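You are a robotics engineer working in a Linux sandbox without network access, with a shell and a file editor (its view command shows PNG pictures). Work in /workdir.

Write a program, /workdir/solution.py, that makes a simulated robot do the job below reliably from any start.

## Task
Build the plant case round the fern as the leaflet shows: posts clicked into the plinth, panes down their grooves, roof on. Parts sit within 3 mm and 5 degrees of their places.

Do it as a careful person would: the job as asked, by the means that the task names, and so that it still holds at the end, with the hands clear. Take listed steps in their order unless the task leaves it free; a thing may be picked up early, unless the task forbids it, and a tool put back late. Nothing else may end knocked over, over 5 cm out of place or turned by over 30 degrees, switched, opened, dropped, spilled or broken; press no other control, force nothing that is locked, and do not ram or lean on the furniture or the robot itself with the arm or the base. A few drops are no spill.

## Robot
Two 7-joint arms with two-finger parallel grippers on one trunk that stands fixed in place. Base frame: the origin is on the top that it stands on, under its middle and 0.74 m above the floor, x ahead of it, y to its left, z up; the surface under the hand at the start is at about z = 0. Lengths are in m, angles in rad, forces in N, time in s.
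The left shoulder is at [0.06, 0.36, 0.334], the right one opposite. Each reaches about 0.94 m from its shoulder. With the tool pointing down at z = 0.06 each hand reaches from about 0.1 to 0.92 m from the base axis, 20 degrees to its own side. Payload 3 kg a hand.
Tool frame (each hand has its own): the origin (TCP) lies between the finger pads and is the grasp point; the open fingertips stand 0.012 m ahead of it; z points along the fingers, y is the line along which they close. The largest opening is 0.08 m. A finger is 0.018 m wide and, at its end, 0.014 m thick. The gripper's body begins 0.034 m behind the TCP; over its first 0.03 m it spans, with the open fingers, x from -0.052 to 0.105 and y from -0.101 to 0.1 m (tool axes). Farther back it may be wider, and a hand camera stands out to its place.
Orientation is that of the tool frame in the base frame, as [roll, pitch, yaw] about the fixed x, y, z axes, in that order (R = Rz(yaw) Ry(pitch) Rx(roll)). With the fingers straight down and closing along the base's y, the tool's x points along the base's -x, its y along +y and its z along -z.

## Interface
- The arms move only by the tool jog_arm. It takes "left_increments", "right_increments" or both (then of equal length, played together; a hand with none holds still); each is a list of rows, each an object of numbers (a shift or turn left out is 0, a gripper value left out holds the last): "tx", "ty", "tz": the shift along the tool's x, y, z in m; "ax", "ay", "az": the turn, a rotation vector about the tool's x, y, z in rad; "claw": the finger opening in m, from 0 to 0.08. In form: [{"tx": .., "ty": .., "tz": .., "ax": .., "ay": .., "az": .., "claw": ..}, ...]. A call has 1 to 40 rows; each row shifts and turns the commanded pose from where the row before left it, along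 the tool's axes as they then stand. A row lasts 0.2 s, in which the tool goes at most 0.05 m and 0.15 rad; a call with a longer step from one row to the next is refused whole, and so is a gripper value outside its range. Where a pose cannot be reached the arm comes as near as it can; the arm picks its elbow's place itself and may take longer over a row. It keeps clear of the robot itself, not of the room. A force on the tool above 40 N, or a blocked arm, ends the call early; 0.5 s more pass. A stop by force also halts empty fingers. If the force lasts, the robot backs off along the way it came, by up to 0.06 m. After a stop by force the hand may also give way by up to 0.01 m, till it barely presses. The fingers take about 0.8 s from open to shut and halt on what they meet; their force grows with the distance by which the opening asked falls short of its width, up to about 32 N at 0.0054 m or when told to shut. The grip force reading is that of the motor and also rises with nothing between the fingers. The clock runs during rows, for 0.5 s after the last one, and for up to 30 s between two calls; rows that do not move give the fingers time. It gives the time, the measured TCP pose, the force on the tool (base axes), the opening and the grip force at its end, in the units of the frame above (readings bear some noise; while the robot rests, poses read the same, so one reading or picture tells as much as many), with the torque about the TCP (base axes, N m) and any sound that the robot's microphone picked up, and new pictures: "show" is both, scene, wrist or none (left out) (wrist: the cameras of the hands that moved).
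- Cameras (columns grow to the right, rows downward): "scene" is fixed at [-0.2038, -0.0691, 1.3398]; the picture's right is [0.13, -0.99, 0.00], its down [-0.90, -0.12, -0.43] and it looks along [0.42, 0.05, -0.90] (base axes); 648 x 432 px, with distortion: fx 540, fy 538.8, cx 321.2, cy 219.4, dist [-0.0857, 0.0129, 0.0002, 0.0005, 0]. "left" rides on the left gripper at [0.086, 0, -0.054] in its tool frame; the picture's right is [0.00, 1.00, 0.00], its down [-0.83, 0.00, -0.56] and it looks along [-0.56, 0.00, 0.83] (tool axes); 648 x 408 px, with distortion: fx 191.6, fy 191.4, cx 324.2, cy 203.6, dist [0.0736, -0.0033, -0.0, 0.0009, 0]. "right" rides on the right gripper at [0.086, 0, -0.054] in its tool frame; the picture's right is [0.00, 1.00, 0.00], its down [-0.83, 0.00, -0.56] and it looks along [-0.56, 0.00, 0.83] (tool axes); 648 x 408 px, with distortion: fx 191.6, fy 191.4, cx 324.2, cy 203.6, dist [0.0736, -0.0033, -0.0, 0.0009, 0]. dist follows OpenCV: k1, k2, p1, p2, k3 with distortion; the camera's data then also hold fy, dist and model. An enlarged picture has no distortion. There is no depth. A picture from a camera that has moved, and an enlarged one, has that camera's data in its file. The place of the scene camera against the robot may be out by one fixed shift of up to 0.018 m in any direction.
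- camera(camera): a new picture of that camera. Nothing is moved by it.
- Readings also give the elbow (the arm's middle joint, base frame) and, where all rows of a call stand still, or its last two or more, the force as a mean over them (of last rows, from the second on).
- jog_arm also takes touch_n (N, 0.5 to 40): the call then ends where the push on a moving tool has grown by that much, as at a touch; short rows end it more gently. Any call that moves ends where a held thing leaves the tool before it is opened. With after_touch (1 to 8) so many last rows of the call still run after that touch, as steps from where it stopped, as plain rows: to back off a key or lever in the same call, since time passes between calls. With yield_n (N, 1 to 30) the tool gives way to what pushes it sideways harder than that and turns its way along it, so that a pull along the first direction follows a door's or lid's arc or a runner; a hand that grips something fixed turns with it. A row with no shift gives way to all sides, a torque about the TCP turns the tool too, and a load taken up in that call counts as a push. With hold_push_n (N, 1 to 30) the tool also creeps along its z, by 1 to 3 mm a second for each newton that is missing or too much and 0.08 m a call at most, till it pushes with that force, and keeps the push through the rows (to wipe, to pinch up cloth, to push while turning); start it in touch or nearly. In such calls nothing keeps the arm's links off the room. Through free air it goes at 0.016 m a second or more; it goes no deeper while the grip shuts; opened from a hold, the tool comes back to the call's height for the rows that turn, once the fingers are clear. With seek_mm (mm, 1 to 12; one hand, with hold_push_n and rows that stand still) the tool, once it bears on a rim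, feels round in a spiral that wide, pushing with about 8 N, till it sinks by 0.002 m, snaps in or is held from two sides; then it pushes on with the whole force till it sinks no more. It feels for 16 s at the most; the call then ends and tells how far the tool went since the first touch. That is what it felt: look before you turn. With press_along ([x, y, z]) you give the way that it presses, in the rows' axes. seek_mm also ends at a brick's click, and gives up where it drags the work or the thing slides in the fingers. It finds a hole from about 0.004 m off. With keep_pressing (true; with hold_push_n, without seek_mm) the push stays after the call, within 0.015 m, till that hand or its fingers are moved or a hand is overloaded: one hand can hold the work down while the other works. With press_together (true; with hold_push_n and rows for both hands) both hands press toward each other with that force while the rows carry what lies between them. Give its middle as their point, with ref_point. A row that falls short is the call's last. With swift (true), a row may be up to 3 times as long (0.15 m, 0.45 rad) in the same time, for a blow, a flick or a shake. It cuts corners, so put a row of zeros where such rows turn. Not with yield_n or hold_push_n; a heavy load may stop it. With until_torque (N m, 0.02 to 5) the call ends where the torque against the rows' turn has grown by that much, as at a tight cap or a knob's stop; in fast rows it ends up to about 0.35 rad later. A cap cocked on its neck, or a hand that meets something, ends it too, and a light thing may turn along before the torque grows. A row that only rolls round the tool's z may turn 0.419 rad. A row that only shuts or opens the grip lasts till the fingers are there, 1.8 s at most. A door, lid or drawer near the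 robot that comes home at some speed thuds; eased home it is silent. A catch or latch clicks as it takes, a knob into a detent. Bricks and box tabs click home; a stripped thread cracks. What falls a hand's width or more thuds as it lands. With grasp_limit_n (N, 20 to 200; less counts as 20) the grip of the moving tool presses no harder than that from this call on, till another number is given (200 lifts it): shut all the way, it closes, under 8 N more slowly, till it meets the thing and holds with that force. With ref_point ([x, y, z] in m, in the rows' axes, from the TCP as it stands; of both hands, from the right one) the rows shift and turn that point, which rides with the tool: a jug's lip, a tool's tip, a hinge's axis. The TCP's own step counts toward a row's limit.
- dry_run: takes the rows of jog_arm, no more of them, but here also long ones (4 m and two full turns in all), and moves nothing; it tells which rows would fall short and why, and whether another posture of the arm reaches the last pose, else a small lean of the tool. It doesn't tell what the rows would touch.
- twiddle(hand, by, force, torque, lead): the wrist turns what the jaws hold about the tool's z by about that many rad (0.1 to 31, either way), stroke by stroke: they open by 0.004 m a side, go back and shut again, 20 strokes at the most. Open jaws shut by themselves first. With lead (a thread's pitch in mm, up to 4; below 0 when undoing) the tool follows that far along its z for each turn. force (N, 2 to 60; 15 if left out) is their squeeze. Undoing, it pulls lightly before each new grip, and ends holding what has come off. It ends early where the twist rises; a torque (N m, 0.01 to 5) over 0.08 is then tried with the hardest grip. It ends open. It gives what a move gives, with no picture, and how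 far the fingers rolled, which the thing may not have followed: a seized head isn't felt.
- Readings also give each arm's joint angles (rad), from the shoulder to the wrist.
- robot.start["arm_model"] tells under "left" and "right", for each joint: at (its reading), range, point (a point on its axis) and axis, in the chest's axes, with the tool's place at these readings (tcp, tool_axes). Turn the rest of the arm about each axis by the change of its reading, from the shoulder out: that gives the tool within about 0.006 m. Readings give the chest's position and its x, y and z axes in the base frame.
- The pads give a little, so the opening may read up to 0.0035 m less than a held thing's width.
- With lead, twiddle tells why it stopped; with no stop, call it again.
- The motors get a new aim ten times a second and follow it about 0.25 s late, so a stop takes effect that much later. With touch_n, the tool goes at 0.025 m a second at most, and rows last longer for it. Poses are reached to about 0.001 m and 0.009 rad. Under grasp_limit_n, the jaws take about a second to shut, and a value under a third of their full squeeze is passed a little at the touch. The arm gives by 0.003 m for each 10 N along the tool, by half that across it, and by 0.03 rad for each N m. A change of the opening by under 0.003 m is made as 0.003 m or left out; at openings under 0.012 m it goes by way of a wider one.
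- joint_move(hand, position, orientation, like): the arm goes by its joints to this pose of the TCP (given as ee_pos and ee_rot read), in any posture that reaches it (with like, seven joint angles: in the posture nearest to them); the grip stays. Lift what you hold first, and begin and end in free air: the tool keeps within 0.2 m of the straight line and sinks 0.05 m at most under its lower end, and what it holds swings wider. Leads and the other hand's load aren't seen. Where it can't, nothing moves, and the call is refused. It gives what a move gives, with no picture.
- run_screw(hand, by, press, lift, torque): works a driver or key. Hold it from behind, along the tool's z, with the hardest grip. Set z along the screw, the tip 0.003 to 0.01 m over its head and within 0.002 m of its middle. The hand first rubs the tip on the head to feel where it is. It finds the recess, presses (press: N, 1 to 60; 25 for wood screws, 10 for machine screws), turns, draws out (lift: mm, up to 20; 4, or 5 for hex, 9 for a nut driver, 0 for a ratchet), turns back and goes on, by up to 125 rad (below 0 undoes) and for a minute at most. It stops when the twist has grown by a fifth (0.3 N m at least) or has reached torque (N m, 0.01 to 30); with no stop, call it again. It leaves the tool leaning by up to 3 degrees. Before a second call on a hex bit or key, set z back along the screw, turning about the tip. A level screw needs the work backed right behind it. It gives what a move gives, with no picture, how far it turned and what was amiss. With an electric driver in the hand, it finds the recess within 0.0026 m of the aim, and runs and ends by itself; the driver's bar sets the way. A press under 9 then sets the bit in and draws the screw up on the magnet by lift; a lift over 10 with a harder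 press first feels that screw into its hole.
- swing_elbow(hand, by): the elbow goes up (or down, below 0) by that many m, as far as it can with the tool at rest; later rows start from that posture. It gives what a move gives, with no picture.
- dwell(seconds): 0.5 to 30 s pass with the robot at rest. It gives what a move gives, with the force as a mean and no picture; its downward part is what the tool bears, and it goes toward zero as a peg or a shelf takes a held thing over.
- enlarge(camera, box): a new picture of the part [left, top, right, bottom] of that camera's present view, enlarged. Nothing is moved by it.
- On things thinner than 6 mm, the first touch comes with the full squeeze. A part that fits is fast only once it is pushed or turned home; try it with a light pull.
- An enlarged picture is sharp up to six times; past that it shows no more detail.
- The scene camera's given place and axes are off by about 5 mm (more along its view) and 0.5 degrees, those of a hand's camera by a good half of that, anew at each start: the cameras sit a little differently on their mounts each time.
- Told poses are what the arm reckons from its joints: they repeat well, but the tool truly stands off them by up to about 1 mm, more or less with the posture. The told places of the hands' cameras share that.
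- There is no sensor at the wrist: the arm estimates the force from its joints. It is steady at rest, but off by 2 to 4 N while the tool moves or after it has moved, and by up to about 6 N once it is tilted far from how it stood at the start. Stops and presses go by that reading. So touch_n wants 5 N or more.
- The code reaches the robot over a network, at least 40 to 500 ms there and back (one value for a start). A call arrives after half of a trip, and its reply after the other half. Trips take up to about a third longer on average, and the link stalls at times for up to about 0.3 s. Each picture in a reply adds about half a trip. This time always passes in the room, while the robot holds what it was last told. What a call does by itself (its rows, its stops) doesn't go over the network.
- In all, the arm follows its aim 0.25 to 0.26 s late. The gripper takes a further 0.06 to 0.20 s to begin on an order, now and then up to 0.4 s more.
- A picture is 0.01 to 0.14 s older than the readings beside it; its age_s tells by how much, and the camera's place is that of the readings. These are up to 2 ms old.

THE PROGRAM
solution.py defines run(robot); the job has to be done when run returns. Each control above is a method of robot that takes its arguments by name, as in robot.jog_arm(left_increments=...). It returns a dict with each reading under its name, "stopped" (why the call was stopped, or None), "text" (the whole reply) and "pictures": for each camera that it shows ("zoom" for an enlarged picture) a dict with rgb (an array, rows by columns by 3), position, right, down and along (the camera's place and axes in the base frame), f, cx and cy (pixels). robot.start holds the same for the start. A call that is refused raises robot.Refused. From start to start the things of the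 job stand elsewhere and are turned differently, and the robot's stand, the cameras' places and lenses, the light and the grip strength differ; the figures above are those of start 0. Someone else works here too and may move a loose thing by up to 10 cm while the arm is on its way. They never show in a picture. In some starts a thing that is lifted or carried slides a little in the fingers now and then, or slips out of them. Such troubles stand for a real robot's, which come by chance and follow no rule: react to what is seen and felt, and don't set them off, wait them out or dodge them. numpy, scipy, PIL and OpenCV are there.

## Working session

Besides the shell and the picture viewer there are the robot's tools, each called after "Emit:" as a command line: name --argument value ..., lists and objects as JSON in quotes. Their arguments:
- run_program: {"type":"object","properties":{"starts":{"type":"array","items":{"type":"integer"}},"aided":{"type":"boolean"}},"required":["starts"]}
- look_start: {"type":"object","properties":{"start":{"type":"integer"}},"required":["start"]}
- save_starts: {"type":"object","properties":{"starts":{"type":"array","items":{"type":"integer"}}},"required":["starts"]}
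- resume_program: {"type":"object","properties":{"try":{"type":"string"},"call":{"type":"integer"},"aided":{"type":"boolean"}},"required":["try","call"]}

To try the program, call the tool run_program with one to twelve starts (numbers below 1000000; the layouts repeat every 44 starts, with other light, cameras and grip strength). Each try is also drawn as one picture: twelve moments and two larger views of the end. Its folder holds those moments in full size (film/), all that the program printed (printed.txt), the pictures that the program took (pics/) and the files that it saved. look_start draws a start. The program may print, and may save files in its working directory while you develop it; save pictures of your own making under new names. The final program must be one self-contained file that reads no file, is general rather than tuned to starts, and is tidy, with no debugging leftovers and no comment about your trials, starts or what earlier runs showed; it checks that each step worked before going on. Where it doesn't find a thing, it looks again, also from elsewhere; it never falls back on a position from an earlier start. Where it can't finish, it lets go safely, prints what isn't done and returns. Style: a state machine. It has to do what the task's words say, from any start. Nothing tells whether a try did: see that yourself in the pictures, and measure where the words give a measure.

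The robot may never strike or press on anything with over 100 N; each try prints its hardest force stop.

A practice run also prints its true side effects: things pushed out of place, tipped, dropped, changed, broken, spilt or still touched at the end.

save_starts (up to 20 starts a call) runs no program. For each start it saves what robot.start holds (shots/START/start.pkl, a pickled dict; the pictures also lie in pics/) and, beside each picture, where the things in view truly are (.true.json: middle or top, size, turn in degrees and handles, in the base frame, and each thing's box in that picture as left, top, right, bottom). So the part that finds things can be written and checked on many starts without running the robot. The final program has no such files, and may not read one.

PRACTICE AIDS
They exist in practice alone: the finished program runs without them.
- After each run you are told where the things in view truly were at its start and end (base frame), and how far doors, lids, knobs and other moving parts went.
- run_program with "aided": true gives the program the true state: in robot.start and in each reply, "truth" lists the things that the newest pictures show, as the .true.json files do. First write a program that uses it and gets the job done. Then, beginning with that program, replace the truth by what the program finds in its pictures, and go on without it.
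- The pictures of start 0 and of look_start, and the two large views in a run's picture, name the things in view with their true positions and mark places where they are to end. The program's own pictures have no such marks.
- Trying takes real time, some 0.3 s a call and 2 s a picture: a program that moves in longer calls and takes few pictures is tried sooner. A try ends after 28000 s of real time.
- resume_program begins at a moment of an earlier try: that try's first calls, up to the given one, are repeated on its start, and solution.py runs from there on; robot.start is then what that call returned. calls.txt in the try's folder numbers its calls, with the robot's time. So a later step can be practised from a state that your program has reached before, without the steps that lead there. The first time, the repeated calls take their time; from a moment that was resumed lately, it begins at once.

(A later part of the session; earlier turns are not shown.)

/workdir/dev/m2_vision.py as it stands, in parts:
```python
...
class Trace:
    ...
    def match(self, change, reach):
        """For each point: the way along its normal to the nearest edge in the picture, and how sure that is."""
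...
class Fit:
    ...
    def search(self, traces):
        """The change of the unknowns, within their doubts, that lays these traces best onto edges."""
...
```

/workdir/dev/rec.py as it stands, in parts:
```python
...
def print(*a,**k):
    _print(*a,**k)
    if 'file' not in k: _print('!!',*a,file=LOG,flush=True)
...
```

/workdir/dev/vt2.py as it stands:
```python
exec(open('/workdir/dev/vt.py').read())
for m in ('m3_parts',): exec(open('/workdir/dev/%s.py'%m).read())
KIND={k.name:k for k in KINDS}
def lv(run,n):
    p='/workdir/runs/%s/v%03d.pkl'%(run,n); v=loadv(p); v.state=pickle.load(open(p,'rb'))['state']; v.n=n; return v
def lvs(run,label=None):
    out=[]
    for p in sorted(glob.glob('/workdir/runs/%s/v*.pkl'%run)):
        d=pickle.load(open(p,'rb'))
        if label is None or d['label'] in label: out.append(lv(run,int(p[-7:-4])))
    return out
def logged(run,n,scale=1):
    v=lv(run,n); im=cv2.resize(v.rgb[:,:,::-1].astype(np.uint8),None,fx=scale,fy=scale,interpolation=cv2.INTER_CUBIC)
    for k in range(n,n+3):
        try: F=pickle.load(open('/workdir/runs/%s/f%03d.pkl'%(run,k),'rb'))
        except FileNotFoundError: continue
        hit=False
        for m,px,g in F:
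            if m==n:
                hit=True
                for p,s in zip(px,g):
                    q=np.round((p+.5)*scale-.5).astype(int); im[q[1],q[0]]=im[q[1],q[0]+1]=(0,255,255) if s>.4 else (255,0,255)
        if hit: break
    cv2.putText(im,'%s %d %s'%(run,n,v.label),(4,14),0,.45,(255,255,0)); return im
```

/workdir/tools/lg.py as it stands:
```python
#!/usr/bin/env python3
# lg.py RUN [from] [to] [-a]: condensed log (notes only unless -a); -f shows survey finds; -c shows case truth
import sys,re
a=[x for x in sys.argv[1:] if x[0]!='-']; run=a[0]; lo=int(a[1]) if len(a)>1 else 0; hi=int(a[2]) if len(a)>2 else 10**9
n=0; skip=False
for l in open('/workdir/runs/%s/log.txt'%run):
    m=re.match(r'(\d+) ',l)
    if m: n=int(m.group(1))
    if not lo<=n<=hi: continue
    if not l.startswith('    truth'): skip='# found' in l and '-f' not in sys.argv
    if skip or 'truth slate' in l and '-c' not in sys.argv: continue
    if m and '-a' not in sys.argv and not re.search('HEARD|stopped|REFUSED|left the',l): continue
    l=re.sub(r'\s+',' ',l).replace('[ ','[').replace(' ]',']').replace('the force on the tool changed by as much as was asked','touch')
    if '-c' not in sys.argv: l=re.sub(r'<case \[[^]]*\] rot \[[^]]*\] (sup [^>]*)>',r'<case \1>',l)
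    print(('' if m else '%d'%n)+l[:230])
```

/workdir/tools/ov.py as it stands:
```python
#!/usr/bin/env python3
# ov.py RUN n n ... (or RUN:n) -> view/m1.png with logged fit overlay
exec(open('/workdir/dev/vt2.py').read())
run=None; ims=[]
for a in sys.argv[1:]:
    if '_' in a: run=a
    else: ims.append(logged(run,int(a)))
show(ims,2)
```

View /workdir/view/m1.png

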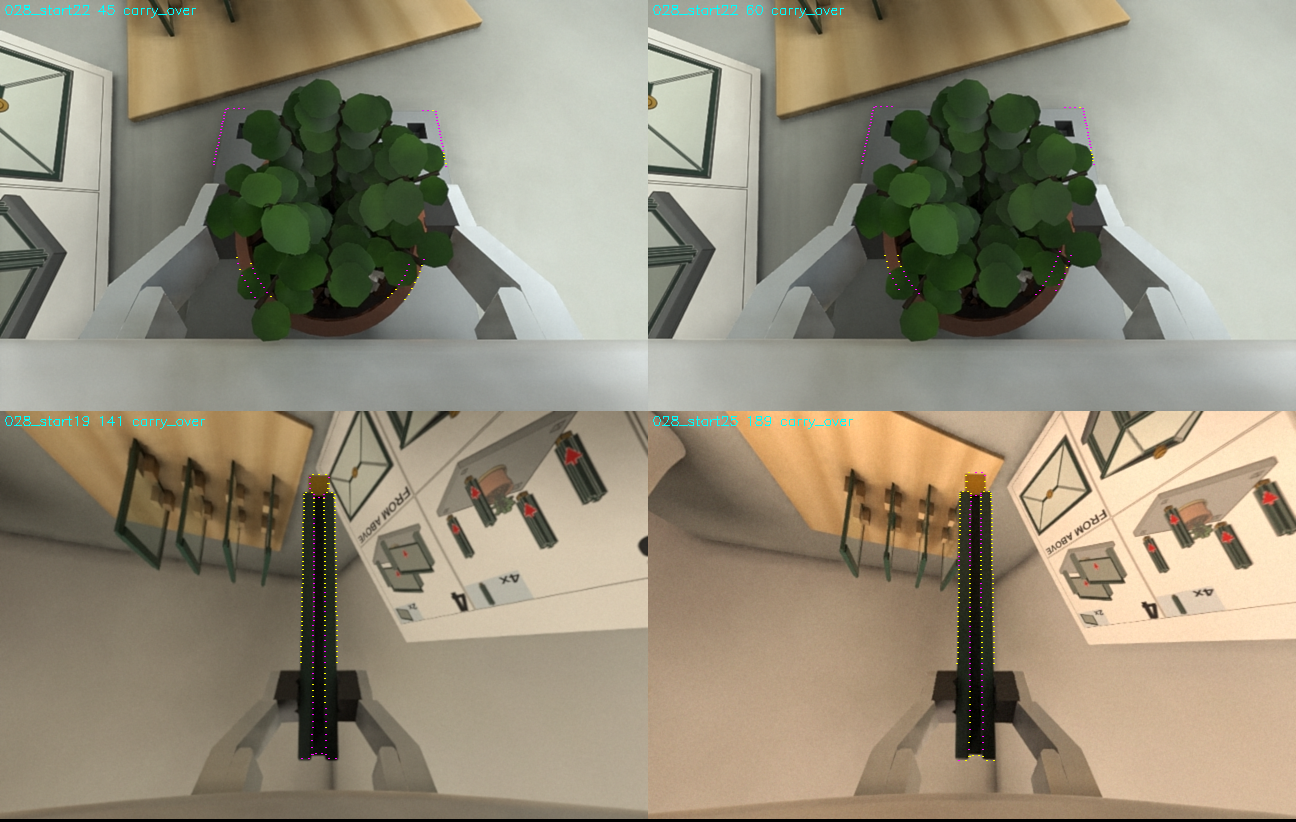

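```bash
cd /workdir && for r in 21 29; do echo == $r; python3 tools/lg.py 028_start$r 60 400 | grep -v "# case" | cut -c1-220 | head -32; done
```

```text
== 21
65!! carry_over: dropped by the test 
87 # plan post right 11.4758 [-11. 0. 28.] rot [-0. 90. 0.] 
91 # sight <post [280.8 174.4 6.2] rot [-0. 90. -18.6] sup 0.32/0> 
91 truth corner post [0.351, 0.151, 0.009] yaw -109.0 tilt 90 mine-true [0.9 -0.5 -2.8] yaw -18.6 tilt 90.0 
93 take jog right t 196.0 [0.3077, 0.1659, 0.0211] [3.14, 0.002, -2.976] F [-0.3, 0.0, 3.4] o 0.0399 {'touch_n': 8, 'e': '0.3 0.4 3.9'} stopped in row 8 (right hand): touch 
94 take jog right t 197.4 [0.3076, 0.1659, 0.0211] [3.14, 0.002, -2.976] F [0.1, 1.6, 1.3] o 0.0403 {'touch_n': 8, 'e': '0.2 0.4 3.9'} stopped in row 1 (right hand): touch 
97!! lay_aside: there is no place to put the post down 
109 # plan post left 11.5842 [-7.8 0. 126.] rot [180. 45. 180.] 
116 lay_aside jog right t 269.0 [0.2331, -0.0571, 0.0222] [-3.138, 0.005, 0.785] F [0.6, 0.1, 2.2] o 0.0171 {'touch_n': 5, 'e': '-0.1 -0.3 9.6'} stopped in row 8 (right hand): touch 
118 # plan post left 11.7891 [-7.8 0. 126.] rot [180. 45. 180.] 
123 approach joint_move REFUSED it found no way there; nothing moved {'position': array([0.16, -0.13, 0.08]), 'like': array([0.97, 0.68, 0.63, 1.94, -0.88, 1.46, -0.25])} from [0.46 -0.01 0.35 1.82 -0.44 1.48 -0.13] 
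124 approach joint_move REFUSED it found no way there; nothing moved {'position': array([0.16, -0.13, 0.08]), 'like': array([0.97, 0.68, 0.63, 1.94, -0.88, 1.46, -0.25])} from [0.69 0.34 0.52 1.88 -0.67 1.48 -0.18] 
124!! approach: the left arm was stopped on its way 
144 # plan post left 12.7309 [-8. 0. 110.] rot [180. 52. 180.] 
149 approach joint_move REFUSED it found no way there; nothing moved {'position': array([0.17, -0.12, 0.09]), 'like': array([0.86, 0.62, 0.68, 2.04, -0.88, 1.32, -0.28])} from [0.42 -0.04 0.35 1.87 -0.44 1.41 -0.14] 
150 approach joint_move REFUSED it found no way there; nothing moved {'position': array([0.17, -0.12, 0.09]), 'like': array([0.86, 0.62, 0.68, 2.04, -0.88, 1.32, -0.28])} from [0.63 0.3 0.52 1.95 -0.66 1.37 -0.2] 
150!! approach: the left arm was stopped on its way 
170 # plan post left 13.5042 [-7.8 0. 126.] rot [180. 45. 180.] 
175 approach joint_move REFUSED it found no way there; nothing moved {'position': array([0.16, -0.13, 0.09]), 'like': array([1.14, 0.62, 0.45, 1.95, -0.78, 1.4 , -0.31])} from [0.52 -0.04 0.27 1.83 -0.39 1.45 -0.16] 
176 approach joint_move REFUSED it found no way there; nothing moved {'position': array([0.16, -0.13, 0.09]), 'like': array([1.14, 0.62, 0.45, 1.95, -0.78, 1.4 , -0.31])} from [0.82 0.29 0.38 1.89 -0.59 1.43 -0.23] 
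176!! approach: the left arm was stopped on its way 
196 # plan post left 14.7629 [-8. 0. 110.] rot [180. 52. 180.] 
201 approach joint_move REFUSED it found no way there; nothing moved {'position': array([0.17, -0.12, 0.09]), 'like': array([1.05, 0.55, 0.47, 2.06, -0.78, 1.23, -0.35])} from [0.51 -0.08 0.25 1.88 -0.39 1.36 -0.17] 
202 approach joint_move REFUSED it found no way there; nothing moved {'position': array([0.17, -0.12, 0.09]), 'like': array([1.05, 0.55, 0.47, 2.06, -0.78, 1.23, -0.35])} from [0.77 0.23 0.38 1.97 -0.59 1.29 -0.26] 
202!! approach: the left arm was stopped on its way 
223 # plan post left 15.5617 [-7.8 0. 126.] rot [180. 45. 180.] 
228 approach joint_move REFUSED it found no way there; nothing moved {'position': array([0.16, -0.13, 0.08]), 'like': array([1.18, 0.63, 0.41, 1.94, -0.77, 1.38, -0.32])} from [0.53 -0.04 0.26 1.82 -0.39 1.44 -0.16] 
229 approach joint_move REFUSED it found no way there; nothing moved {'position': array([0.16, -0.13, 0.08]), 'like': array([1.18, 0.63, 0.41, 1.94, -0.77, 1.38, -0.32])} from [0.84 0.3 0.35 1.88 -0.58 1.41 -0.24] 
229!! approach: the left arm was stopped on its way 
229!! not done: post, post, post, post, long pane, long pane, short pane, short pane, roof 
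233!! t 565.1 calls 233 cpu 137 MB 407 
== 29
63!! carry_over: dropped by the test 
83 # plan post left 9.1928 [5. 0. 28.] rot [0. -90. 0.] 
93 # sight <post [337.9 492.3 34.5] rot [180. 89.03 9.14] sup 0.67/0> 
93 truth corner post [0.263, 0.48, 0.036] yaw -80.0 tilt 90 mine-true [0.8 0.4 -2.7] yaw 9.1 tilt 91.0 
93!! the post has to be taken in another way 
93!! approach: no arm can take the post 
94!! survey: the left arm has no free way 
95!! survey: the left arm has no free way 
96!! survey: the left arm has no free way 
97!! survey: the left arm has no free way 
97!! not done: post, post, post, post, long pane, long pane, short pane, short pane, roof 
103!! t 236.7 calls 103 cpu 76 MB 419 
```

```bash
cd /workdir && python3 tools/lg.py 028_start21 119 126 -a | cut -c1-260; python3 tools/lg.py 028_start29 88 104 -a | cut -c1-200; python3 tools/ov.py 028_start29 93 028_start21 91; python3 tools/lg.py 028_start23 55 400 | grep -v "# case" | cut -c1-200 | head -40
```

```text
119 approach jog left t 276.3 [0.3926, 0.3598, 0.7925] [3.141, 0.644, 3.141] F [-0.2, -1.3, -0.9] o 0.0399 {'e': '0.1 -0.0 -0.1'} 
120 approach joi right t 279.3 [0.5012, -0.1078, 0.4229] [-2.817, -0.044, -1.189] F [-0.9, 0.4, 0.0] o 0.0403 {'e': '1.0 -0.7 0.6'} 
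121 approach joi right t 282.2 [0.3928, -0.3607, 0.7926] [-3.138, 0.642, -3.138] F [0.7, 1.2, 1.1] o 0.0403 {'e': '0.4 -0.5 -0.0'} 
122 approach joi left t 285.2 [0.4904, 0.0355, 0.439] [2.728, -0.215, 2.184] F [0.1, -2.3, 0.0] o 0.0399 {'e': '0.0 0.0 0.0'} 
123 approach joint_move REFUSED it found no way there; nothing moved {'position': array([0.16, -0.13, 0.08]), 'like': array([0.97, 0.68, 0.63, 1.94, -0.88, 1.46, -0.25])} from [0.46 -0.01 0.35 1.82 -0.44 1.48 -0.13] 
123 approach joi left t 287.1 [0.3638, -0.0897, 0.2507] [2.803, -0.588, 1.602] F [1.5, -1.0, 1.3] o 0.0399 {'e': '-0.5 0.9 -0.2'} 
124 approach joint_move REFUSED it found no way there; nothing moved {'position': array([0.16, -0.13, 0.08]), 'like': array([0.97, 0.68, 0.63, 1.94, -0.88, 1.46, -0.25])} from [0.69 0.34 0.52 1.88 -0.67 1.48 -0.18] 
124 approach jog left t 290.1 [0.2619, -0.1088, 0.1661] [2.943, -0.709, 1.211] F [1.8, -1.3, -0.9] o 0.0399 {'e': '98.2 17.6 81.7'} 
124!! approach: the left arm was stopped on its way 
125 recover jog left t 291.1 [0.2623, -0.1086, 0.1664] [2.943, -0.709, 1.211] F [0.9, -0.9, -0.7] o 0.0399 {'e': '0.4 0.2 0.3'} 
126 recover jog left t 299.0 [0.2624, -0.1096, 0.3403] [2.943, -0.709, 1.211] F [0.7, -1.5, -2.8] o 0.0399 {'touch_n': 12, 'e': '0.5 -0.8 0.6'} 
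88 approach joi left t 180.2 [0.4351, 0.2527, 0.2262] [-2.482, -0.716, 2.89] F [3.4, 4.8, 0.4] o 0.04 {'e': '-1.1 0.5 0.1'} 
89 approach joi left t 182.6 [0.3429, 0.2816, 0.1297] [-2.717, -0.901, -3.005] F [4.9, 4.1, 0.9] o 0.04 {'e': '0.3 -0.3 0.2'} 
90 approach joi left t 184.4 [0.3997, 0.4358, 0.186] [-2.871, -0.466, -2.87] F [2.1, 2.6, 0.7] o 0.04 {'e': '0.1 -0.1 0.2'} 
91 approach joi left t 186.1 [0.421, 0.5299, 0.3319] [-3.138, -0.017, -2.977] F [-0.7, -0.4, -0.4] o 0.04 {'e': '-0.0 -0.2 -0.0'} 
92 approach joi left t 188.0 [0.3077, 0.4935, 0.0981] [-3.142, -0.014, -2.976] F [0.5, 0.0, 0.8] o 0.04 {'e': '-0.2 -0.2 -0.0'} 
93 sight enlarge {'camera': 'left', 'box': [113, 0, 534, 265]} 
93 # sight <post [337.9 492.3 34.5] rot [180. 89.03 9.14] sup 0.67/0> 
93 truth corner post [0.263, 0.48, 0.036] yaw -80.0 tilt 90 mine-true [0.8 0.4 -2.7] yaw 9.1 tilt 91.0 
93!! the post has to be taken in another way 
93!! approach: no arm can take the post 
94 recover jog left t 205.9 [0.3081, 0.4939, 0.098] [3.14, -0.016, -2.978] F [-0.6, -0.2, -0.4] o 0.04 {'e': '0.2 0.2 -0.1'} 
94!! survey: the left arm has no free way 
95 recover jog left t 211.1 [0.308, 0.4939, 0.098] [3.14, -0.016, -2.978] F [-0.4, 0.0, -0.1] o 0.04 {'e': '0.1 0.2 -0.1'} 
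95!! survey: the left arm has no free way 
96 recover jog left t 215.5 [0.308, 0.4939, 0.098] [3.14, -0.016, -2.978] F [-0.5, 0.0, -0.1] o 0.04 {'e': '0.1 0.2 -0.1'} 
96!! survey: the left arm has no free way 
97 recover jog left t 220.4 [0.308, 0.4939, 0.098] [3.14, -0.016, -2.978] F [-0.6, -0.2, -0.3] o 0.04 {'e': '0.1 0.2 -0.1'} 
97!! survey: the left arm has no free way 
97!! not done: post, post, post, post, long pane, long pane, short pane, short pane, roof 
98 give_up jog left t 225.3 [0.3081, 0.4939, 0.098] [3.14, -0.016, -2.978] F [-0.4, -0.3, -0.3] o 0.04 {'e': '0.2 0.2 -0.1'} 
99 give_up joi left t 228.7 [0.3927, 0.5008, 0.3189] [3.138, -0.014, -2.974] F [-0.6, -0.5, 0.6] o 0.04 {'e': '-0.3 0.2 0.7'} 
100 give_up joi left t 230.5 [0.4053, 0.4318, 0.1697] [-2.864, -0.449, -3.093] F [1.7, 3.7, 0.9] o 0.04 {'e': '-0.1 0.1 -0.3'} 
101 give_up joi left t 232.4 [0.4121, 0.2671, 0.1286] [-2.458, -0.574, 2.77] F [3.3, 3.0, 1.7] o 0.04 {'e': '0.2 -0.3 0.1'} 
102 give_up joi left t 234.3 [0.4024, 0.0893, 0.2331] [-2.25, -0.358, 2.377] F [2.7, 6.1, -0.3] o 0.04 {'e': '0.6 0.3 -0.1'} 
103 give_up joi left t 236.7 [0.3916, 0.3604, 0.7928] [3.14, 0.642, 3.14] F [-2.4, -3.2, 1.1] o 0.04 {'e': '-0.8 0.2 0.2'} 
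103!! t 236.7 calls 103 cpu 76 MB 419 
66 # plan fern left 2.2156 [0. 0. 42.] rot [180. -65. 180.] 
73 # sight <fern [246.8 -221.1 22.4] rot [0.08 -71.11 -101.19] sup 0.76/0> 
73 truth potted button fern [0.257, -0.173, 0.039] yaw 34.0 tilt 71 mine-true [-0.9 -1.2 -0.2] yaw -101.2 tilt 71.1 
75 # sight <fern [247. -220.7 22.5] rot [0.07 -70.87 -101.19] sup 0.70/0> 
75 truth potted button fern [0.257, -0.173, 0.039] yaw 34.0 tilt 71 mine-true [-0.8 -0.8 0.] yaw -101.2 tilt 70.9 
83 # both <case sup 0.59/9> <fern held [-38.1 0. 17.8] rot [180. 65. 180.] sup 0.21/4> 
83 truth potted button fern [0.313, -0.076, 0.123] yaw 167.0 tilt 0 mine-true [0.4 0.2 -0.5] yaw 4.7 tilt 0.1 
86 # both <case sup 0.60/12> <fern held [-38.1 -0. 17.7] rot [180. 65. 180.] sup 0.20/4> 
86 truth potted button fern [0.312, -0.076, 0.087] yaw 167.0 tilt 0 mine-true [0.2 0.3 -0.7] yaw 4.7 tilt 0.1 
88 # hover <fern held [-38.1 -0. 17.7] rot [180. 65. 180.] sup 0.20/4> [-0.045 -0.0981 -0.2487] 
88 truth potted button fern [0.312, -0.076, 0.085] yaw 167.0 tilt 0 mine-true [0.2 0. -1.2] yaw 4.7 tilt 0.1 
89 # entered 0.0083 
89 # lowered -0.0007 
93 # check <case sup 0.64/49> <fern [311.5 -76.5 22.2] rot [-0.08 0.01 4.67] sup 0.75/53> [-0.9 -0.5 -0.] rot [0.01 0.01 0.] 
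93 truth potted button fern [0.312, -0.076, 0.073] yaw 167.0 tilt 0 mine-true [-0.5 -0.5 -0.3] yaw 4.7 tilt 0.1 
93 # plan post left 0.9472 [0. 0. 122.] rot [180. -20. 180.] 
97 # sight <post [235.2 131.8 11.5] rot [-0.13 0.3 -91.85] sup 0.66/0> 
97 truth corner post [0.236, 0.132, 0.087] yaw -91.0 tilt 0 mine-true [-0.6 -0.6 -0.5] yaw -91.9 tilt 0.3 
104 # both <case sup 0.56/16> <post held [-41.5 -0.2 114.7] rot [179.95 19.86 -179.99] sup 0.44/16> 
104 truth corner post [0.357, -0.165, 0.252] yaw -101.0 tilt 0 mine-true [-0.6 -0.3 0.2] yaw -100.6 tilt 0.0 
108 # both <case sup 0.56/28> <post held [-41.5 -0.1 114.7] rot [179.94 19.86 -179.89] sup 0.49/33> 
108 truth corner post [0.357, -0.164, 0.104] yaw -101.0 tilt 0 mine-true [-0.5 -0.8 -0.4] yaw -100.8 tilt 0.1 
113 # hover <post held [-41.5 -0.1 114.7] rot [179.94 19.86 -179.89] sup 0.49/33> [0.4201 0.4886 0.4819] 
113 truth corner post [0.358, -0.164, 0.102] yaw -101.0 tilt 0 mine-true [-0.2 -0.6 -0.3] yaw -100.8 tilt 0.1 
114 # entered 0.0101 
115 click jog left t 234.2 [0.358, -0.1656, 0.1299] [-3.14, -0.346, 1.384] F [-0.4, 1.1, 0.6] o 0.0179 {'touch_n': 18, 'e': '0.4 -0.7 12.2'} stopped in row 8 (left hand): touch 
116 click jog left t 236.2 [0.3573, -0.1656, 0.1289] [-3.141, -0.346, 1.384] F [-1.6, -1.7, 1.5] o 0.0179 {'touch_n': 26, 'e': '-0.3 -0.7 15.0'} stopped in row 6 (left hand): touch HEARD snap 
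120 # check <case sup 0.57/30> <post [357.2 -165. 7.2] rot [-0.02 0.14 -100.68] sup 0.57/56> [-0.2 -0. -0.1] rot [-0.01 0.13 -0.1] 
120 truth corner post [0.357, -0.165, 0.082] yaw -101.0 tilt 0 mine-true [0.2 -0.2 0.2] yaw -100.7 tilt 0.1 
120 # plan post right 1.2669 [0. 0. 122.] rot [180. -20. 180.] 
127 # sight <post [238.3 200.4 11.1] rot [0. 0.23 -91.27] sup 0.62/0> 
127 truth corner post [0.237, 0.202, 0.087] yaw -91.0 tilt 0 mine-true [1.3 -1.9 -0.9] yaw -91.3 tilt 0.2 
133 carry_over jog right t 267.6 [0.3861, 0.0384, 0.2501] [3.04, -0.274, 0.508] F [-1.1, 0.8, -1.7] o 0.034 {'e': '30.9 -33.8 13.7'} HEARD thud 
134!! carry_over: dropped by the test 
155 # plan post left 4.9065 [11. 0. 80.] rot [0. -90. 0.] 
161 # sight <post [360.1 49.8 18.3] rot [180. 89.76 -97.15] sup 0.66/0> 
161 truth corner post [0.37, 0.123, 0.018] yaw 173.0 tilt 90 mine-true [-0.6 1.2 -0.] yaw -97.1 tilt 90.2 
161!! the post has to be taken in another way 
161 # plan post left 3.7009 [5. 0. 80.] rot [0. -90. 0.] 
164 # sight <post [359.9 49.4 17.8] rot [-0. 88.94 82.8] sup 0.66/0> 
```

```bash
cd /workdir && python3 tools/lg.py 028_start23 162 400 | grep -v "# case" | cut -c1-200 | head -24; python3 tools/lg.py 028_start18 70 105 | grep -v "# case" | cut -c1-200 | head; grep "# found" runs/028_start18/log.txt | tail -18 | grep post | cut -c1-120;  python3 tools/lg.py 028_start17 85 135 | grep -v "# case" | cut -c1-200 | head -20
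```

```text
164 # sight <post [359.9 49.4 17.8] rot [-0. 88.94 82.8] sup 0.66/0> 
164 truth corner post [0.37, 0.123, 0.018] yaw 173.0 tilt 90 mine-true [-0.7 0.8 1.2] yaw 82.8 tilt 88.9 
164!! the post has to be taken in another way 
164 # plan post right 2.9486 [-5. 0. 80.] rot [-0. 90. 0.] 
170 # sight <post [361.8 48. 18.4] rot [180. 89.95 -97.12] sup 0.35/0> 
170 truth corner post [0.37, 0.123, 0.018] yaw 173.0 tilt 90 mine-true [1.1 -0.6 0.3] yaw -97.1 tilt 90.1 
174 take jog right t 352.3 [0.3718, 0.1271, 0.0739] [3.138, 0.0, -1.698] F [-1.2, 0.3, -0.2] o 0.0 {'e': '0.1 -0.3 0.6'} stopped in row 4 (right hand): the held thing left the tool 
174!! take: the post did not come up 
197 # plan post right 4.6098 [5. 0. 80.] rot [0. -90. 0.] 
200 # sight <post [356.2 49.2 17.8] rot [-0. 89.51 80.36] sup 0.49/0> 
200 truth corner post [0.368, 0.124, 0.018] yaw 170.0 tilt 90 mine-true [0.7 -0.9 0.4] yaw 80.4 tilt 89.5 
200!! the post has to be taken in another way 
200 # plan post right 3.5459 [11. 0. 80.] rot [0. -90. 0.] 
203 # sight <post [356.7 49.5 18.] rot [-0. 88.87 80.37] sup 0.48/0> 
203 truth corner post [0.368, 0.124, 0.018] yaw 170.0 tilt 90 mine-true [1.3 -0.6 1.5] yaw 80.4 tilt 88.9 
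203!! sight: the post has to be taken in another way 
203!! not done: post, post, post, long pane, long pane, short pane, short pane, roof 
207!! t 439.3 calls 207 cpu 81 MB 424 
74 # sight <post [238.1 174.5 12.6] rot [-0.21 -0. -92.1] sup 0.60/0> 
74 truth corner post [0.238, 0.174, 0.087] yaw -92.0 tilt 0 mine-true [0.4 0.5 0.6] yaw -92.1 tilt 0.2 
81!! carry_over: dropped by the test 
101 # plan post right 1.1686 [0. 0. 122.] rot [180. -20. 180.] 
105 # sight <post [240.4 245.4 11.4] rot [-0.16 0.26 -92.02] sup 0.63/0> 
105 truth corner post [0.241, 0.244, 0.087] yaw -92.0 tilt 0 mine-true [-0.4 1.1 -0.6] yaw -92.0 tilt 0.3 
  # found 0.6730 <post [146.2 614.3  14.2] rot [ 73.11 -81.8  -68.12] sup 0.13/0>
  # found 0.6283 <post [240.9 118.1  27.1] rot [-132.5   -87.28 -136.34] sup 0.25/0>
  # found 0.5867 <post [ 561.7 -532.7   25.2] rot [-17.03  88.12  71.82] sup 0.11/0>
  # found 0.5314 <post [402.5 327.8  12.4] rot [ 97.87 -88.96  65.68] sup 0.05/0>
  # found 0.5312 <post [481.3 250.6  20. ] rot [-114.79  -83.18 -162.95] sup 0.14/0>
  # found 0.5272 <post [ 578.2 -559.4    7.6] rot [-15.64  86.37  74.22] sup 0.12/0>
  # found 0.5245 <post [485.3 205.2  24.5] rot [ 155.55  -83.43 -108.9 ] sup 0.04/0>
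  # found 0.5241 <post [569.7 225.8  10.4] rot [ 29.85  87.97 167.9 ] sup 0.03/0>
  # found 0.5143 <post [459.  171.   27.8] rot [-124.95  -78.89  120.9 ] sup 0.16/0>
  # found 0.5121 <post [ 516.2 -532.2    7.9] rot [-64.97  87.38  32.6 ] sup 0.13/0>
89 # plan post right 6.2124 [-11. 0. 80.] rot [-0. 90. 0.] 
92 # sight <post [258.8 176.9 -6.9] rot [0. 84.17 -5.08] sup 0.47/0> 
92 truth corner post [0.328, 0.17, 0.009] yaw 85.0 tilt 90 mine-true [5.1 0.3 -8.3] yaw -5.1 tilt 84.2 
94 take jog right t 192.1 [0.337, 0.1704, 0.0218] [-3.141, 0.101, 3.058] F [-0.1, -0.8, 0.4] o 0.04 {'touch_n': 8, 'e': '0.1 0.5 9.6'} stopped in row 8 (right hand): touch 
95 take jog right t 193.3 [0.337, 0.1704, 0.0218] [-3.141, 0.101, 3.058] F [0.9, 0.2, 0.0] o 0.04 {'touch_n': 8, 'e': '0.1 0.5 9.6'} stopped in row 1 (right hand): touch 
98 # plan post right 10.8911 [-8. 0. 110.] rot [180. 52. 180.] 
102 lay_aside jog right t 211.5 [0.3745, 0.2102, 0.0378] [-3.14, 0.005, 0.002] F [1.7, -0.8, -0.1] o 0.0171 {'touch_n': 5, 'e': '0.6 0.2 9.3'} stopped in row 7 (right hand): touch 
104 # plan post right 10.8448 [-8. 0. 110.] rot [180. 52. 180.] 
107 # sight <post [460. 210.2 18.4] rot [179.8 90. 0.] sup 0.45/0> 
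107 truth corner post [0.384, 0.211, 0.018] yaw -90.0 tilt 90 mine-true [1. -1. 0.4] yaw 0.0 tilt 90.0 
111 take jog right t 226.4 [0.3499, 0.2096, 0.0753] [3.14, -0.66, 0.007] F [-1.2, 0.0, -0.7] o 0.0 {'e': '-0.1 -0.2 -1.1'} stopped in row 5 (right hand): the held thing left the tool 
111!! take: the post did not come up 
133 # plan post left 11.7169 [-8. 0. 110.] rot [180. 52. 180.] 
```

View /workdir/view/m1.png

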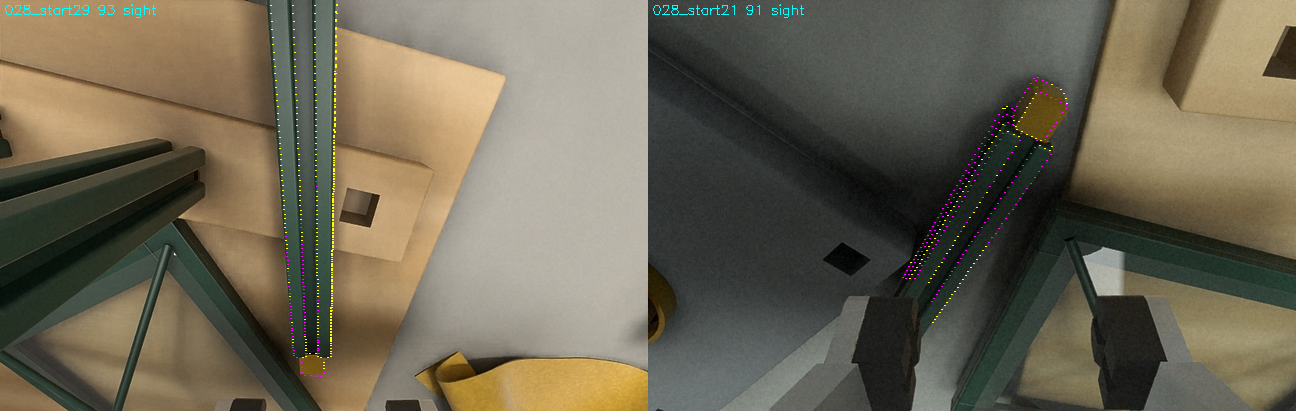

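```bash
cd /workdir && python3 tools/lg.py 028_start27 80 330 | grep -v "# case" | grep -E "sight|plan|hover|entered|truth|!!|pressed|both" | cut -c1-150 | head -44; python3 tools/lg.py 028_start18 81 101 -a | grep camera
```

```text
90 # plan post right 7.9273 [-5. 0. 28.] rot [-0. 90. 0.] 
94 # sight <post [252.1 191.9 13.1] rot [0. 80.66 -105.08] sup 0.47/0> 
94 truth corner post [0.232, 0.12, 0.026] yaw 122.0 tilt 75 mine-true [0.9 0.4 -0.7] yaw -105.1 tilt 80.7 
96 # sight <post [252.8 192.7 10.9] rot [0. 76.57 -104.83] sup 0.57/0> 
96 truth corner post [0.232, 0.12, 0.026] yaw 122.0 tilt 75 mine-true [2.1 2.1 2.3] yaw -104.8 tilt 76.6 
100 # plan post left 11.4725 [-8. 0. 110.] rot [180. 52. 180.] 
107 # plan post left 10.7175 [-8. 0. 110.] rot [180. 52. 180.] 
113 # sight <post [306.5 210. 19.3] rot [-1.98 90. 0.] sup 0.58/0> 
113 truth corner post [0.381, 0.213, 0.018] yaw 127.0 tilt 90 mine-true [0.5 -0.4 1.3] yaw 0.0 tilt 90.0 
119 # both <case sup 0.46/8> <post held [79.1 1.4 76.7] rot [-179.39 -50.07 179.99] sup 0.54/15> 
119 truth corner post [0.39, -0.008, 0.252] yaw 32.0 tilt 1 mine-true [0.8 -0.1 0.3] yaw -147.5 tilt 1.9 
123 # both <case sup 0.59/35> <post held [78.7 -0.2 77.2] rot [179.62 -49.76 -179.75] sup 0.50/32> 
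123 truth corner post [0.391, -0.006, 0.103] yaw 32.0 tilt 2 mine-true [0.2 -0. 0.7] yaw -148.8 tilt 0.7 
128 # hover <post held [78.7 -0.2 77.2] rot [179.62 -49.76 -179.75] sup 0.50/32> [-0.8341 -0.0354 0.4271] 
128 truth corner post [0.392, -0.007, 0.102] yaw 32.0 tilt 2 mine-true [-0.3 0.4 0.3] yaw -147.9 tilt 0.3 
129 # entered 0.0008 
135 # both <case sup 0.59/34> <post held [78.6 -0.5 77.3] rot [179.15 -49.67 -179.36] sup 0.51/32> 
135 truth corner post [0.392, -0.006, 0.104] yaw 32.0 tilt 2 mine-true [0.5 0.3 -0.5] yaw -148.2 tilt 0.3 
140 # hover <post held [78.6 -0.5 77.3] rot [179.15 -49.67 -179.36] sup 0.51/32> [0.5975 0.1739 0.2821] 
140 truth corner post [0.393, -0.007, 0.102] yaw 33.0 tilt 3 mine-true [0.1 0.5 0.3] yaw -147.6 tilt 0.2 
141 # entered 0.0007 
147 # both <case sup 0.58/34> <post held [78.8 -0.5 77.1] rot [178.29 -49.81 -178.36] sup 0.51/33> 
147 truth corner post [0.392, -0.006, 0.104] yaw 33.0 tilt 3 mine-true [0.6 0.3 0.] yaw -148.3 tilt 0.3 
152 # hover <post held [78.8 -0.5 77.1] rot [178.29 -49.81 -178.36] sup 0.51/33> [-0.1979 -0.4306 -0.3289] 
152 truth corner post [0.393, -0.007, 0.101] yaw 33.0 tilt 2 mine-true [0.7 0.2 0.9] yaw -147.9 tilt 0.2 
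153 # entered 0.0011 
156 # pressed 0.0135 
162 # both <case sup 0.58/34> <post held [77.7 -1.2 78.1] rot [176.36 -48.94 -175.96] sup 0.57/33> 
162 truth corner post [0.392, -0.005, 0.105] yaw 33.0 tilt 2 mine-true [0.2 0. -0.4] yaw -149.8 tilt 0.7 
166 # both <case sup 0.56/34> <post held [77.8 -1.4 78.1] rot [176.27 -48.99 -176.07] sup 0.58/32> 
166 truth corner post [0.393, -0.006, 0.105] yaw 35.0 tilt 3 mine-true [0.2 -0. -0.3] yaw -147.7 tilt 0.3 
171 # hover <post held [77.8 -1.4 78.1] rot [176.27 -48.99 -176.07] sup 0.58/32> [-0.4103 -0.4914 -0.0479] 
171 truth corner post [0.391, -0.008, 0.102] yaw 35.0 tilt 3 mine-true [-0.3 -0.1 0.3] yaw -147.8 tilt 0.4 
172 # entered 0.0017 
178 # both <case sup 0.54/34> <post held [78.5 -1.1 77.2] rot [175.93 -49.55 -175.45] sup 0.58/33> 
178 truth corner post [0.393, -0.006, 0.105] yaw 35.0 tilt 3 mine-true [0. 0.4 -0.1] yaw -148.2 tilt 1.0 
183 # hover <post held [78.5 -1.1 77.2] rot [175.93 -49.55 -175.45] sup 0.58/33> [-0.2218 0.5221 0.0769] 
183 truth corner post [0.392, -0.006, 0.102] yaw 35.0 tilt 2 mine-true [-0.1 0.4 0.1] yaw -148.1 tilt 0.1 
184 # entered 0.0012 
190 # both <case sup 0.55/34> <post held [77.8 -1.4 78.1] rot [175.65 -48.93 -175.01] sup 0.58/35> 
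190 truth corner post [0.394, -0.006, 0.104] yaw 35.0 tilt 2 mine-true [-0.5 0.6 0.1] yaw -148.5 tilt 0.6 
195 # hover <post held [77.8 -1.4 78.1] rot [175.65 -48.93 -175.01] sup 0.58/35> [0.0807 0.7639 0.0713] 
195 truth corner post [0.393, -0.007, 0.102] yaw 36.0 tilt 3 mine-true [0. 0.6 0.2] yaw -148.0 tilt 0.4 
196 # entered 0.0013 
85 survey camera {'camera': 'left'} 
87 survey camera {'camera': 'left'} 
89 survey camera {'camera': 'left'} 
91 survey camera {'camera': 'left'} 
95 survey camera {'camera': 'right'} 
97 survey camera {'camera': 'right'} 
99 survey camera {'camera': 'right'} 
101 survey camera {'camera': 'right'} 
```

```bash
cd /workdir && python3 tools/ov.py 028_start18 89 91 99 101; cat dev/t_surv3.py; cat dev/fake3.py
```

```text
exec(open('/workdir/dev/t_surv.py').read())
from types import SimpleNamespace as NS
exec(open('/workdir/dev/m4_job.py').read())
OUT=[]
def TRACE(*a): OUT.append(a)
def FIT(f): return f
def seat_of(kind,seat): return min(kind.seats,key=lambda s:np.abs(s-seat).sum())
for arg in sys.argv[1:]:
  if arg[0]=='-': continue
  run,_,only=arg.partition(':')
  for gi,g in enumerate(surveys(run)):
    if only and str(gi) not in only: continue
    th=things(g); S=Survey(g); t=time.time(); st=g[0].state; OUT.clear()
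    j=Job.__new__(Job); j.plinth=None; j.built=[]; j.loose=[]
    j.find_room(S) if len(g)==6 else setattr(j,'room',leaflet_blocks(.49,0,.3))
    if gi and st['plinth'] is not None:
        j.plinth=Body(plinth_shape(),st['plinth'])
        for n,s in st['built']: p=Part(KIND[n],s); p.seat=seat_of(KIND[n],s); j.built.append(p)
    nb=len(j.built); j.find_case(S); tp=th['slate plinth'][0]
    print(run,gi,'built',nb,'case',['%.2f/%.2f d%.0f'%(a[2],a[1].support,1000*np.linalg.norm(a[1].pose[:2,3]-tp['centre'][:2])) for a in OUT],'fern %.2f'%S.score(FERN.marks,j.plinth.pose@FERN.seats[0]),end=' '); OUT.clear()
    if len(g)<6: print(); continue
    j.find_parts(S)
    print('missing',[k.name for k in KINDS for _ in range(len(j.open_seats(k))-sum(p.kind is k for p in j.loose))],'%.0fs'%(time.time()-t))
    for a in OUT:
        p=a[2]; l=label(p,th); ok=p in j.loose
        if ok!=l.startswith('TRUE') or p.lies or '-v' in sys.argv or a[1]*p.support<p.kind.least_merit*1.3 and ok or not ok and a[1]*p.support>p.kind.least_merit*.8: print('    ',p.kind.name,'lies' if p.lies else '','%.2f/%.2f'%(a[1],p.support),l,'ACCEPTED' if ok else 'rejected',p.middle)
    sys.stdout.flush()
exec(open('/workdir/dev/fake2.py').read())
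def FIT(f): return f
def snapjob(run,n):
    S=pickle.load(open('/workdir/runs/%s/s%03d.pkl'%(run,n),'rb')); start=pickle.load(open('/workdir/runs/%s/start.pkl'%run,'rb'))
    j=Job(NS(start=start)); j.reply={**j.reply,**S['last']}; j.plinth=Body(plinth_shape(),S['plinth']); j.room=S['room']; j.racks=S.get('racks',[]); j.loose=[Part(KINDS[k],p) for k,p in S['loose']]
    for k,s,p in S['built']: b=Part(KINDS[k],p); b.seat=KINDS[k].seats[s]; j.built.append(b)
    for a,(m,aim) in zip(j.arms,S['arms']): a.mount,a.aim=m,aim
    return j
def tightest(tool,opening,blocks):
    b=hand_balls(opening); at=carry(tool,b[:,:3]); d=np.array([block_distance(at,[k]) for k in blocks])-b[:,3]
    k,i=np.unravel_index(d.argmin(),d.shape); return 'free %.4f ball %s block %s'%(d.min(),b[i],np.array(blocks[k]))
```

View /workdir/view/m1.png

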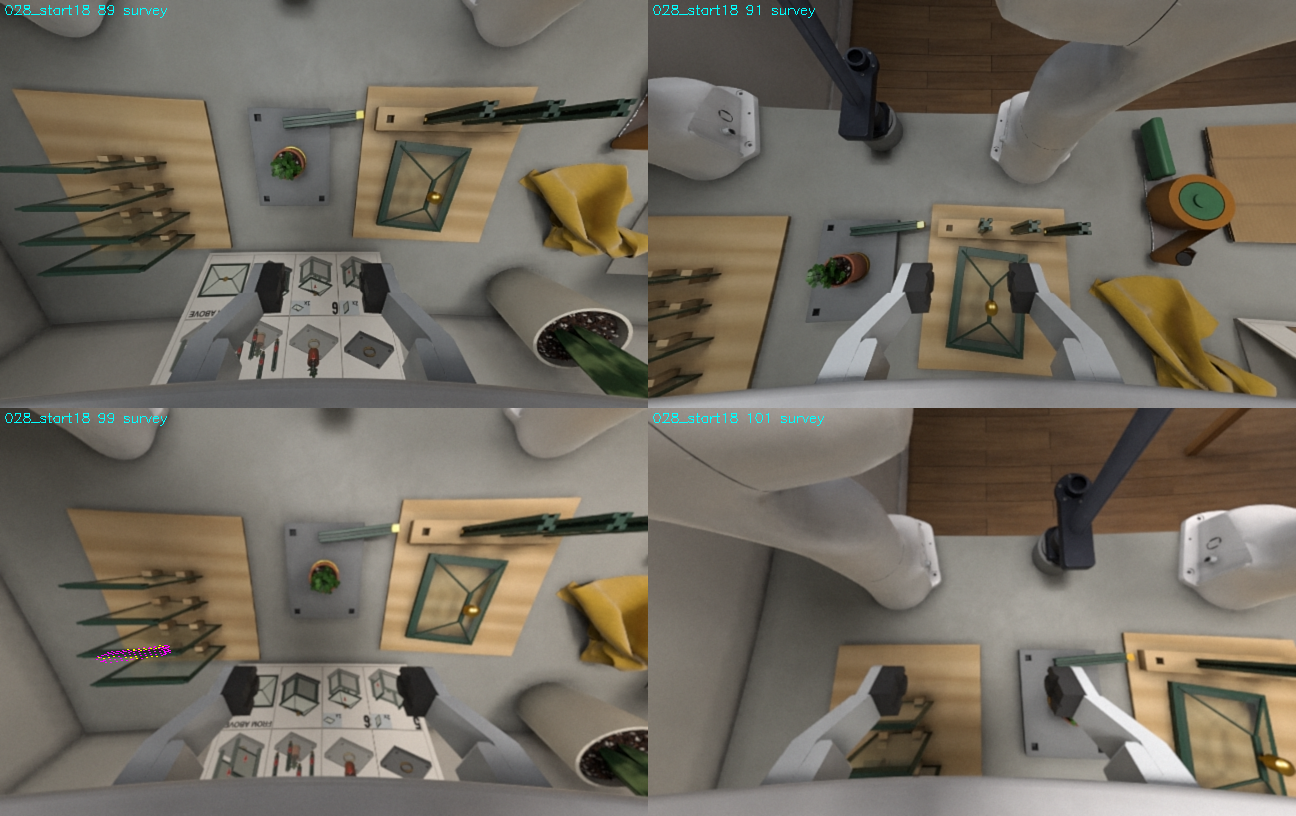

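```bash
cd /workdir && cat dev/t_surv.py | head -30; cat dev/fake2.py; cat > tools/found.py <<'E'
#!/usr/bin/env python3
# found.py GLOB : merits of lying candidates in the logs, true ones against false ones
import sys,glob,re,numpy as np
for f in sorted(glob.glob('/workdir/runs/%s/log.txt'%sys.argv[1])):
    L=open(f).read().split('\n'); grp=[]; n=0
    def flush():
        global grp
        if grp: print(f[14:-8],n,'true',[g[1] for g in grp if g[0]],'false',sorted([g[1] for g in grp if not g[0]])[::-1][:2])
        grp=[]
    for a,b in zip(L,L[1:]):
        m=re.match(r'\s+# found (\S+) <(\w+ ?\w*) \[.*rot \[(.*)\] sup (\S+)/',a)
        if m:
            rot=[float(x) for x in m[3].split()]
            if abs(rot[1])>45:
                d=re.search(r'mine-true \[(.*)\]',b); d=np.array([float(x) for x in d[1].split()]) if d else np.ones(3)*99
                grp.append((np.linalg.norm(d)<25,(round(float(m[1])*float(m[4]),2),float(m[4]))+((tuple(d.round().astype(int).tolist()),) if np.linalg.norm(d)<25 else ())))
        elif a[:1].isdigit(): flush(); n=a.split()[0]
    flush()
E
python3 tools/found.py '028*'
```

```text
exec(open('/workdir/dev/vt2.py').read())
NM={'potted button fern':FERN,'corner post':POST,'hipped roof':ROOF,'long pane':LONG_PANE,'short pane':SHORT_PANE}
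def surveys(run):
    """groups of survey views with final mounts"""
    ps=sorted(glob.glob('/workdir/runs/%s/v*.pkl'%run)); ds=[pickle.load(open(p,'rb')) for p in ps]
    mounts={}
    for d in ds:
        if 'mount' in d: mounts[d['hand']]=d['mount']
    groups=[]; last=-99
    for p,d in zip(ps,ds):
        n=int(p[-7:-4])
        if d['label']=='survey' and d['pic'].get('dist') is not None and np.any(d['pic']['dist']):
            if n-last>8 or len(groups[-1])>=6: groups.append([])
            v=loadv(p); v.state=d.get('state'); v.n=n; v.arm.mount=mounts.get(v.hand,MOUNTS.get((run,v.hand),np.eye(4))); groups[-1].append(v); last=n
    return groups
def label(part,th):
    c=carry(part.pose,[0,0,part.kind.size[2]/2]); best=None
    for n,k in NM.items():
        for t in th.get(n,[]):
            d=np.linalg.norm(t['centre']-c)
            if k is part.kind and d<0.012: return 'TRUE d%.0f'%(d*1000)
            if d<0.08 and (best is None or d<best[0]): best=(d,n)
    return 'false'+(' near %s %.0f'%(best[1],best[0]*1000) if best else '')
import pickle,time,sys,json
for m in ('m0_head','m1_motion','m2_vision','m2b_find','m3_parts','m4_job'): exec(open('/workdir/dev/%s.py'%m).read())
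np.set_printoptions(precision=3,suppress=True,linewidth=170)
from types import SimpleNamespace as NS
def TRACE(*a): pass
NM={'potted button fern':FERN,'corner post':POST,'hipped roof':ROOF,'long pane':LONG_PANE,'short pane':SHORT_PANE}
def truth(i):
    th={}
    for c in ['scene','left','right']:
        for t in json.load(open(f'/workdir/shots/{i}/pics/000_{c}.true.json'))['things']:
            th.setdefault(t['name'],{})[tuple(t['centre'])]=t
    return {k:list(v.values()) for k,v in th.items()}
def fakejob(i):
    j=Job(NS(start=pickle.load(open(f'/workdir/shots/{i}/start.pkl','rb')))); th=truth(i); j.th=th
    for a in j.arms: j.reply[a.hand+'_joint angles']=PARKED.tolist()
    tp=lambda t: upright([*t['centre'][:2],t['foot_top_z'][0]],t['yaw']*DEG)
    j.plinth=Body(plinth_shape(),tp(th['slate plinth'][0])); l=th['case leaflet'][0]['centre']
    j.room=leaflet_blocks(l[0]-.088,l[1],LEAFLET_HALF+.08)+[block(frame([0.65, max(0.55, th['hipped roof'][0]['centre'][1] + 0.23), 0]), (0.05, 0.07), 0.6, radius=0.085)]
    for n,k in NM.items():
        for t in th.get(n,[]):
            pose=tp(t)
            if k is FERN and t['tilt']>30: pose=upright(t['centre'],(t['yaw']-90)*DEG)@frame(rotation=turn(EY*t['tilt']*DEG))@frame(-EZ*.0505)
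            j.loose.append(Part(k,pose))
    return j
028_start15 31 true [] false [(0.08, 0.19)]
028_start15 90 true [(0.28, 0.38, (1, 0, 6))] false [(0.12, 0.2), (0.1, 0.14)]
028_start17 16 true [] false [(0.09, 0.19)]
028_start17 31 true [] false [(0.09, 0.2)]
028_start17 89 true [(0.32, 0.4, (1, -1, -3)), (0.14, 0.22, (-20, 8, -10))] false [(0.13, 0.21), (0.08, 0.16)]
028_start17 133 true [(0.33, 0.42, (0, 0, -4)), (0.22, 0.37, (2, 2, -6))] false [(0.14, 0.23), (0.11, 0.21)]
028_start18 16 true [] false [(0.06, 0.15), (0.02, 0.06)]
028_start18 31 true [] false [(0.09, 0.21), (0.03, 0.07)]
028_start18 101 true [(0.16, 0.25, (4, -5, -6))] false [(0.09, 0.13), (0.08, 0.16)]
028_start19 16 true [(0.31, 0.44, (-1, 1, 7))] false []
028_start19 31 true [(0.37, 0.49, (0, 0, -1))] false [(0.07, 0.17)]
028_start19 87 true [(0.3, 0.36, (0, 1, -3))] false [(0.13, 0.19), (0.12, 0.22)]
028_start21 16 true [] false [(0.12, 0.26)]
028_start21 31 true [] false [(0.12, 0.27)]
028_start21 87 true [(0.33, 0.43, (1, -2, -4))] false [(0.14, 0.23), (0.11, 0.18)]
028_start21 144 true [(0.35, 0.52, (2, -4, -1))] false [(0.15, 0.29), (0.14, 0.27)]
028_start21 170 true [(0.26, 0.43, (-2, 0, 0))] false [(0.15, 0.28), (0.1, 0.18)]
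028_start21 196 true [(0.23, 0.38, (2, -3, -2))] false [(0.15, 0.29), (0.15, 0.28)]
028_start21 223 true [(0.23, 0.31, (-2, -3, -7))] false [(0.19, 0.25), (0.13, 0.18)]
028_start22 16 true [] false [(0.13, 0.29), (0.12, 0.22)]
028_start22 31 true [(0.17, 0.31, (-12, 4, -21)), (0.1, 0.21, (-12, 2, -21))] false []
028_start23 66 true [(0.2, 0.3, (0, -7, -5))] false []
028_start23 155 true [(0.33, 0.49, (-2, 0, -6))] false [(0.18, 0.25), (0.12, 0.21)]
028_start23 197 true [(0.31, 0.44, (0, 1, -5)), (0.27, 0.42, (0, -4, -6))] false [(0.22, 0.29), (0.12, 0.17)]
028_start25 31 true [] false [(0.08, 0.17)]
028_start25 90 true [(0.38, 0.46, (0, -1, -4)), (0.17, 0.29, (6, -24, -5))] false [(0.15, 0.25), (0.1, 0.16)]
028_start27 16 true [] false [(0.06, 0.14)]
028_start27 31 true [] false [(0.08, 0.18)]
028_start27 90 true [(0.26, 0.34, (1, 0, -15))] false [(0.17, 0.27), (0.16, 0.31)]
028_start29 16 true [] false [(0.06, 0.15)]
028_start29 31 true [] false [(0.09, 0.23)]
028_start29 83 true [(0.27, 0.34, (-2, 6, -12))] false [(0.11, 0.19), (0.1, 0.19)]
```

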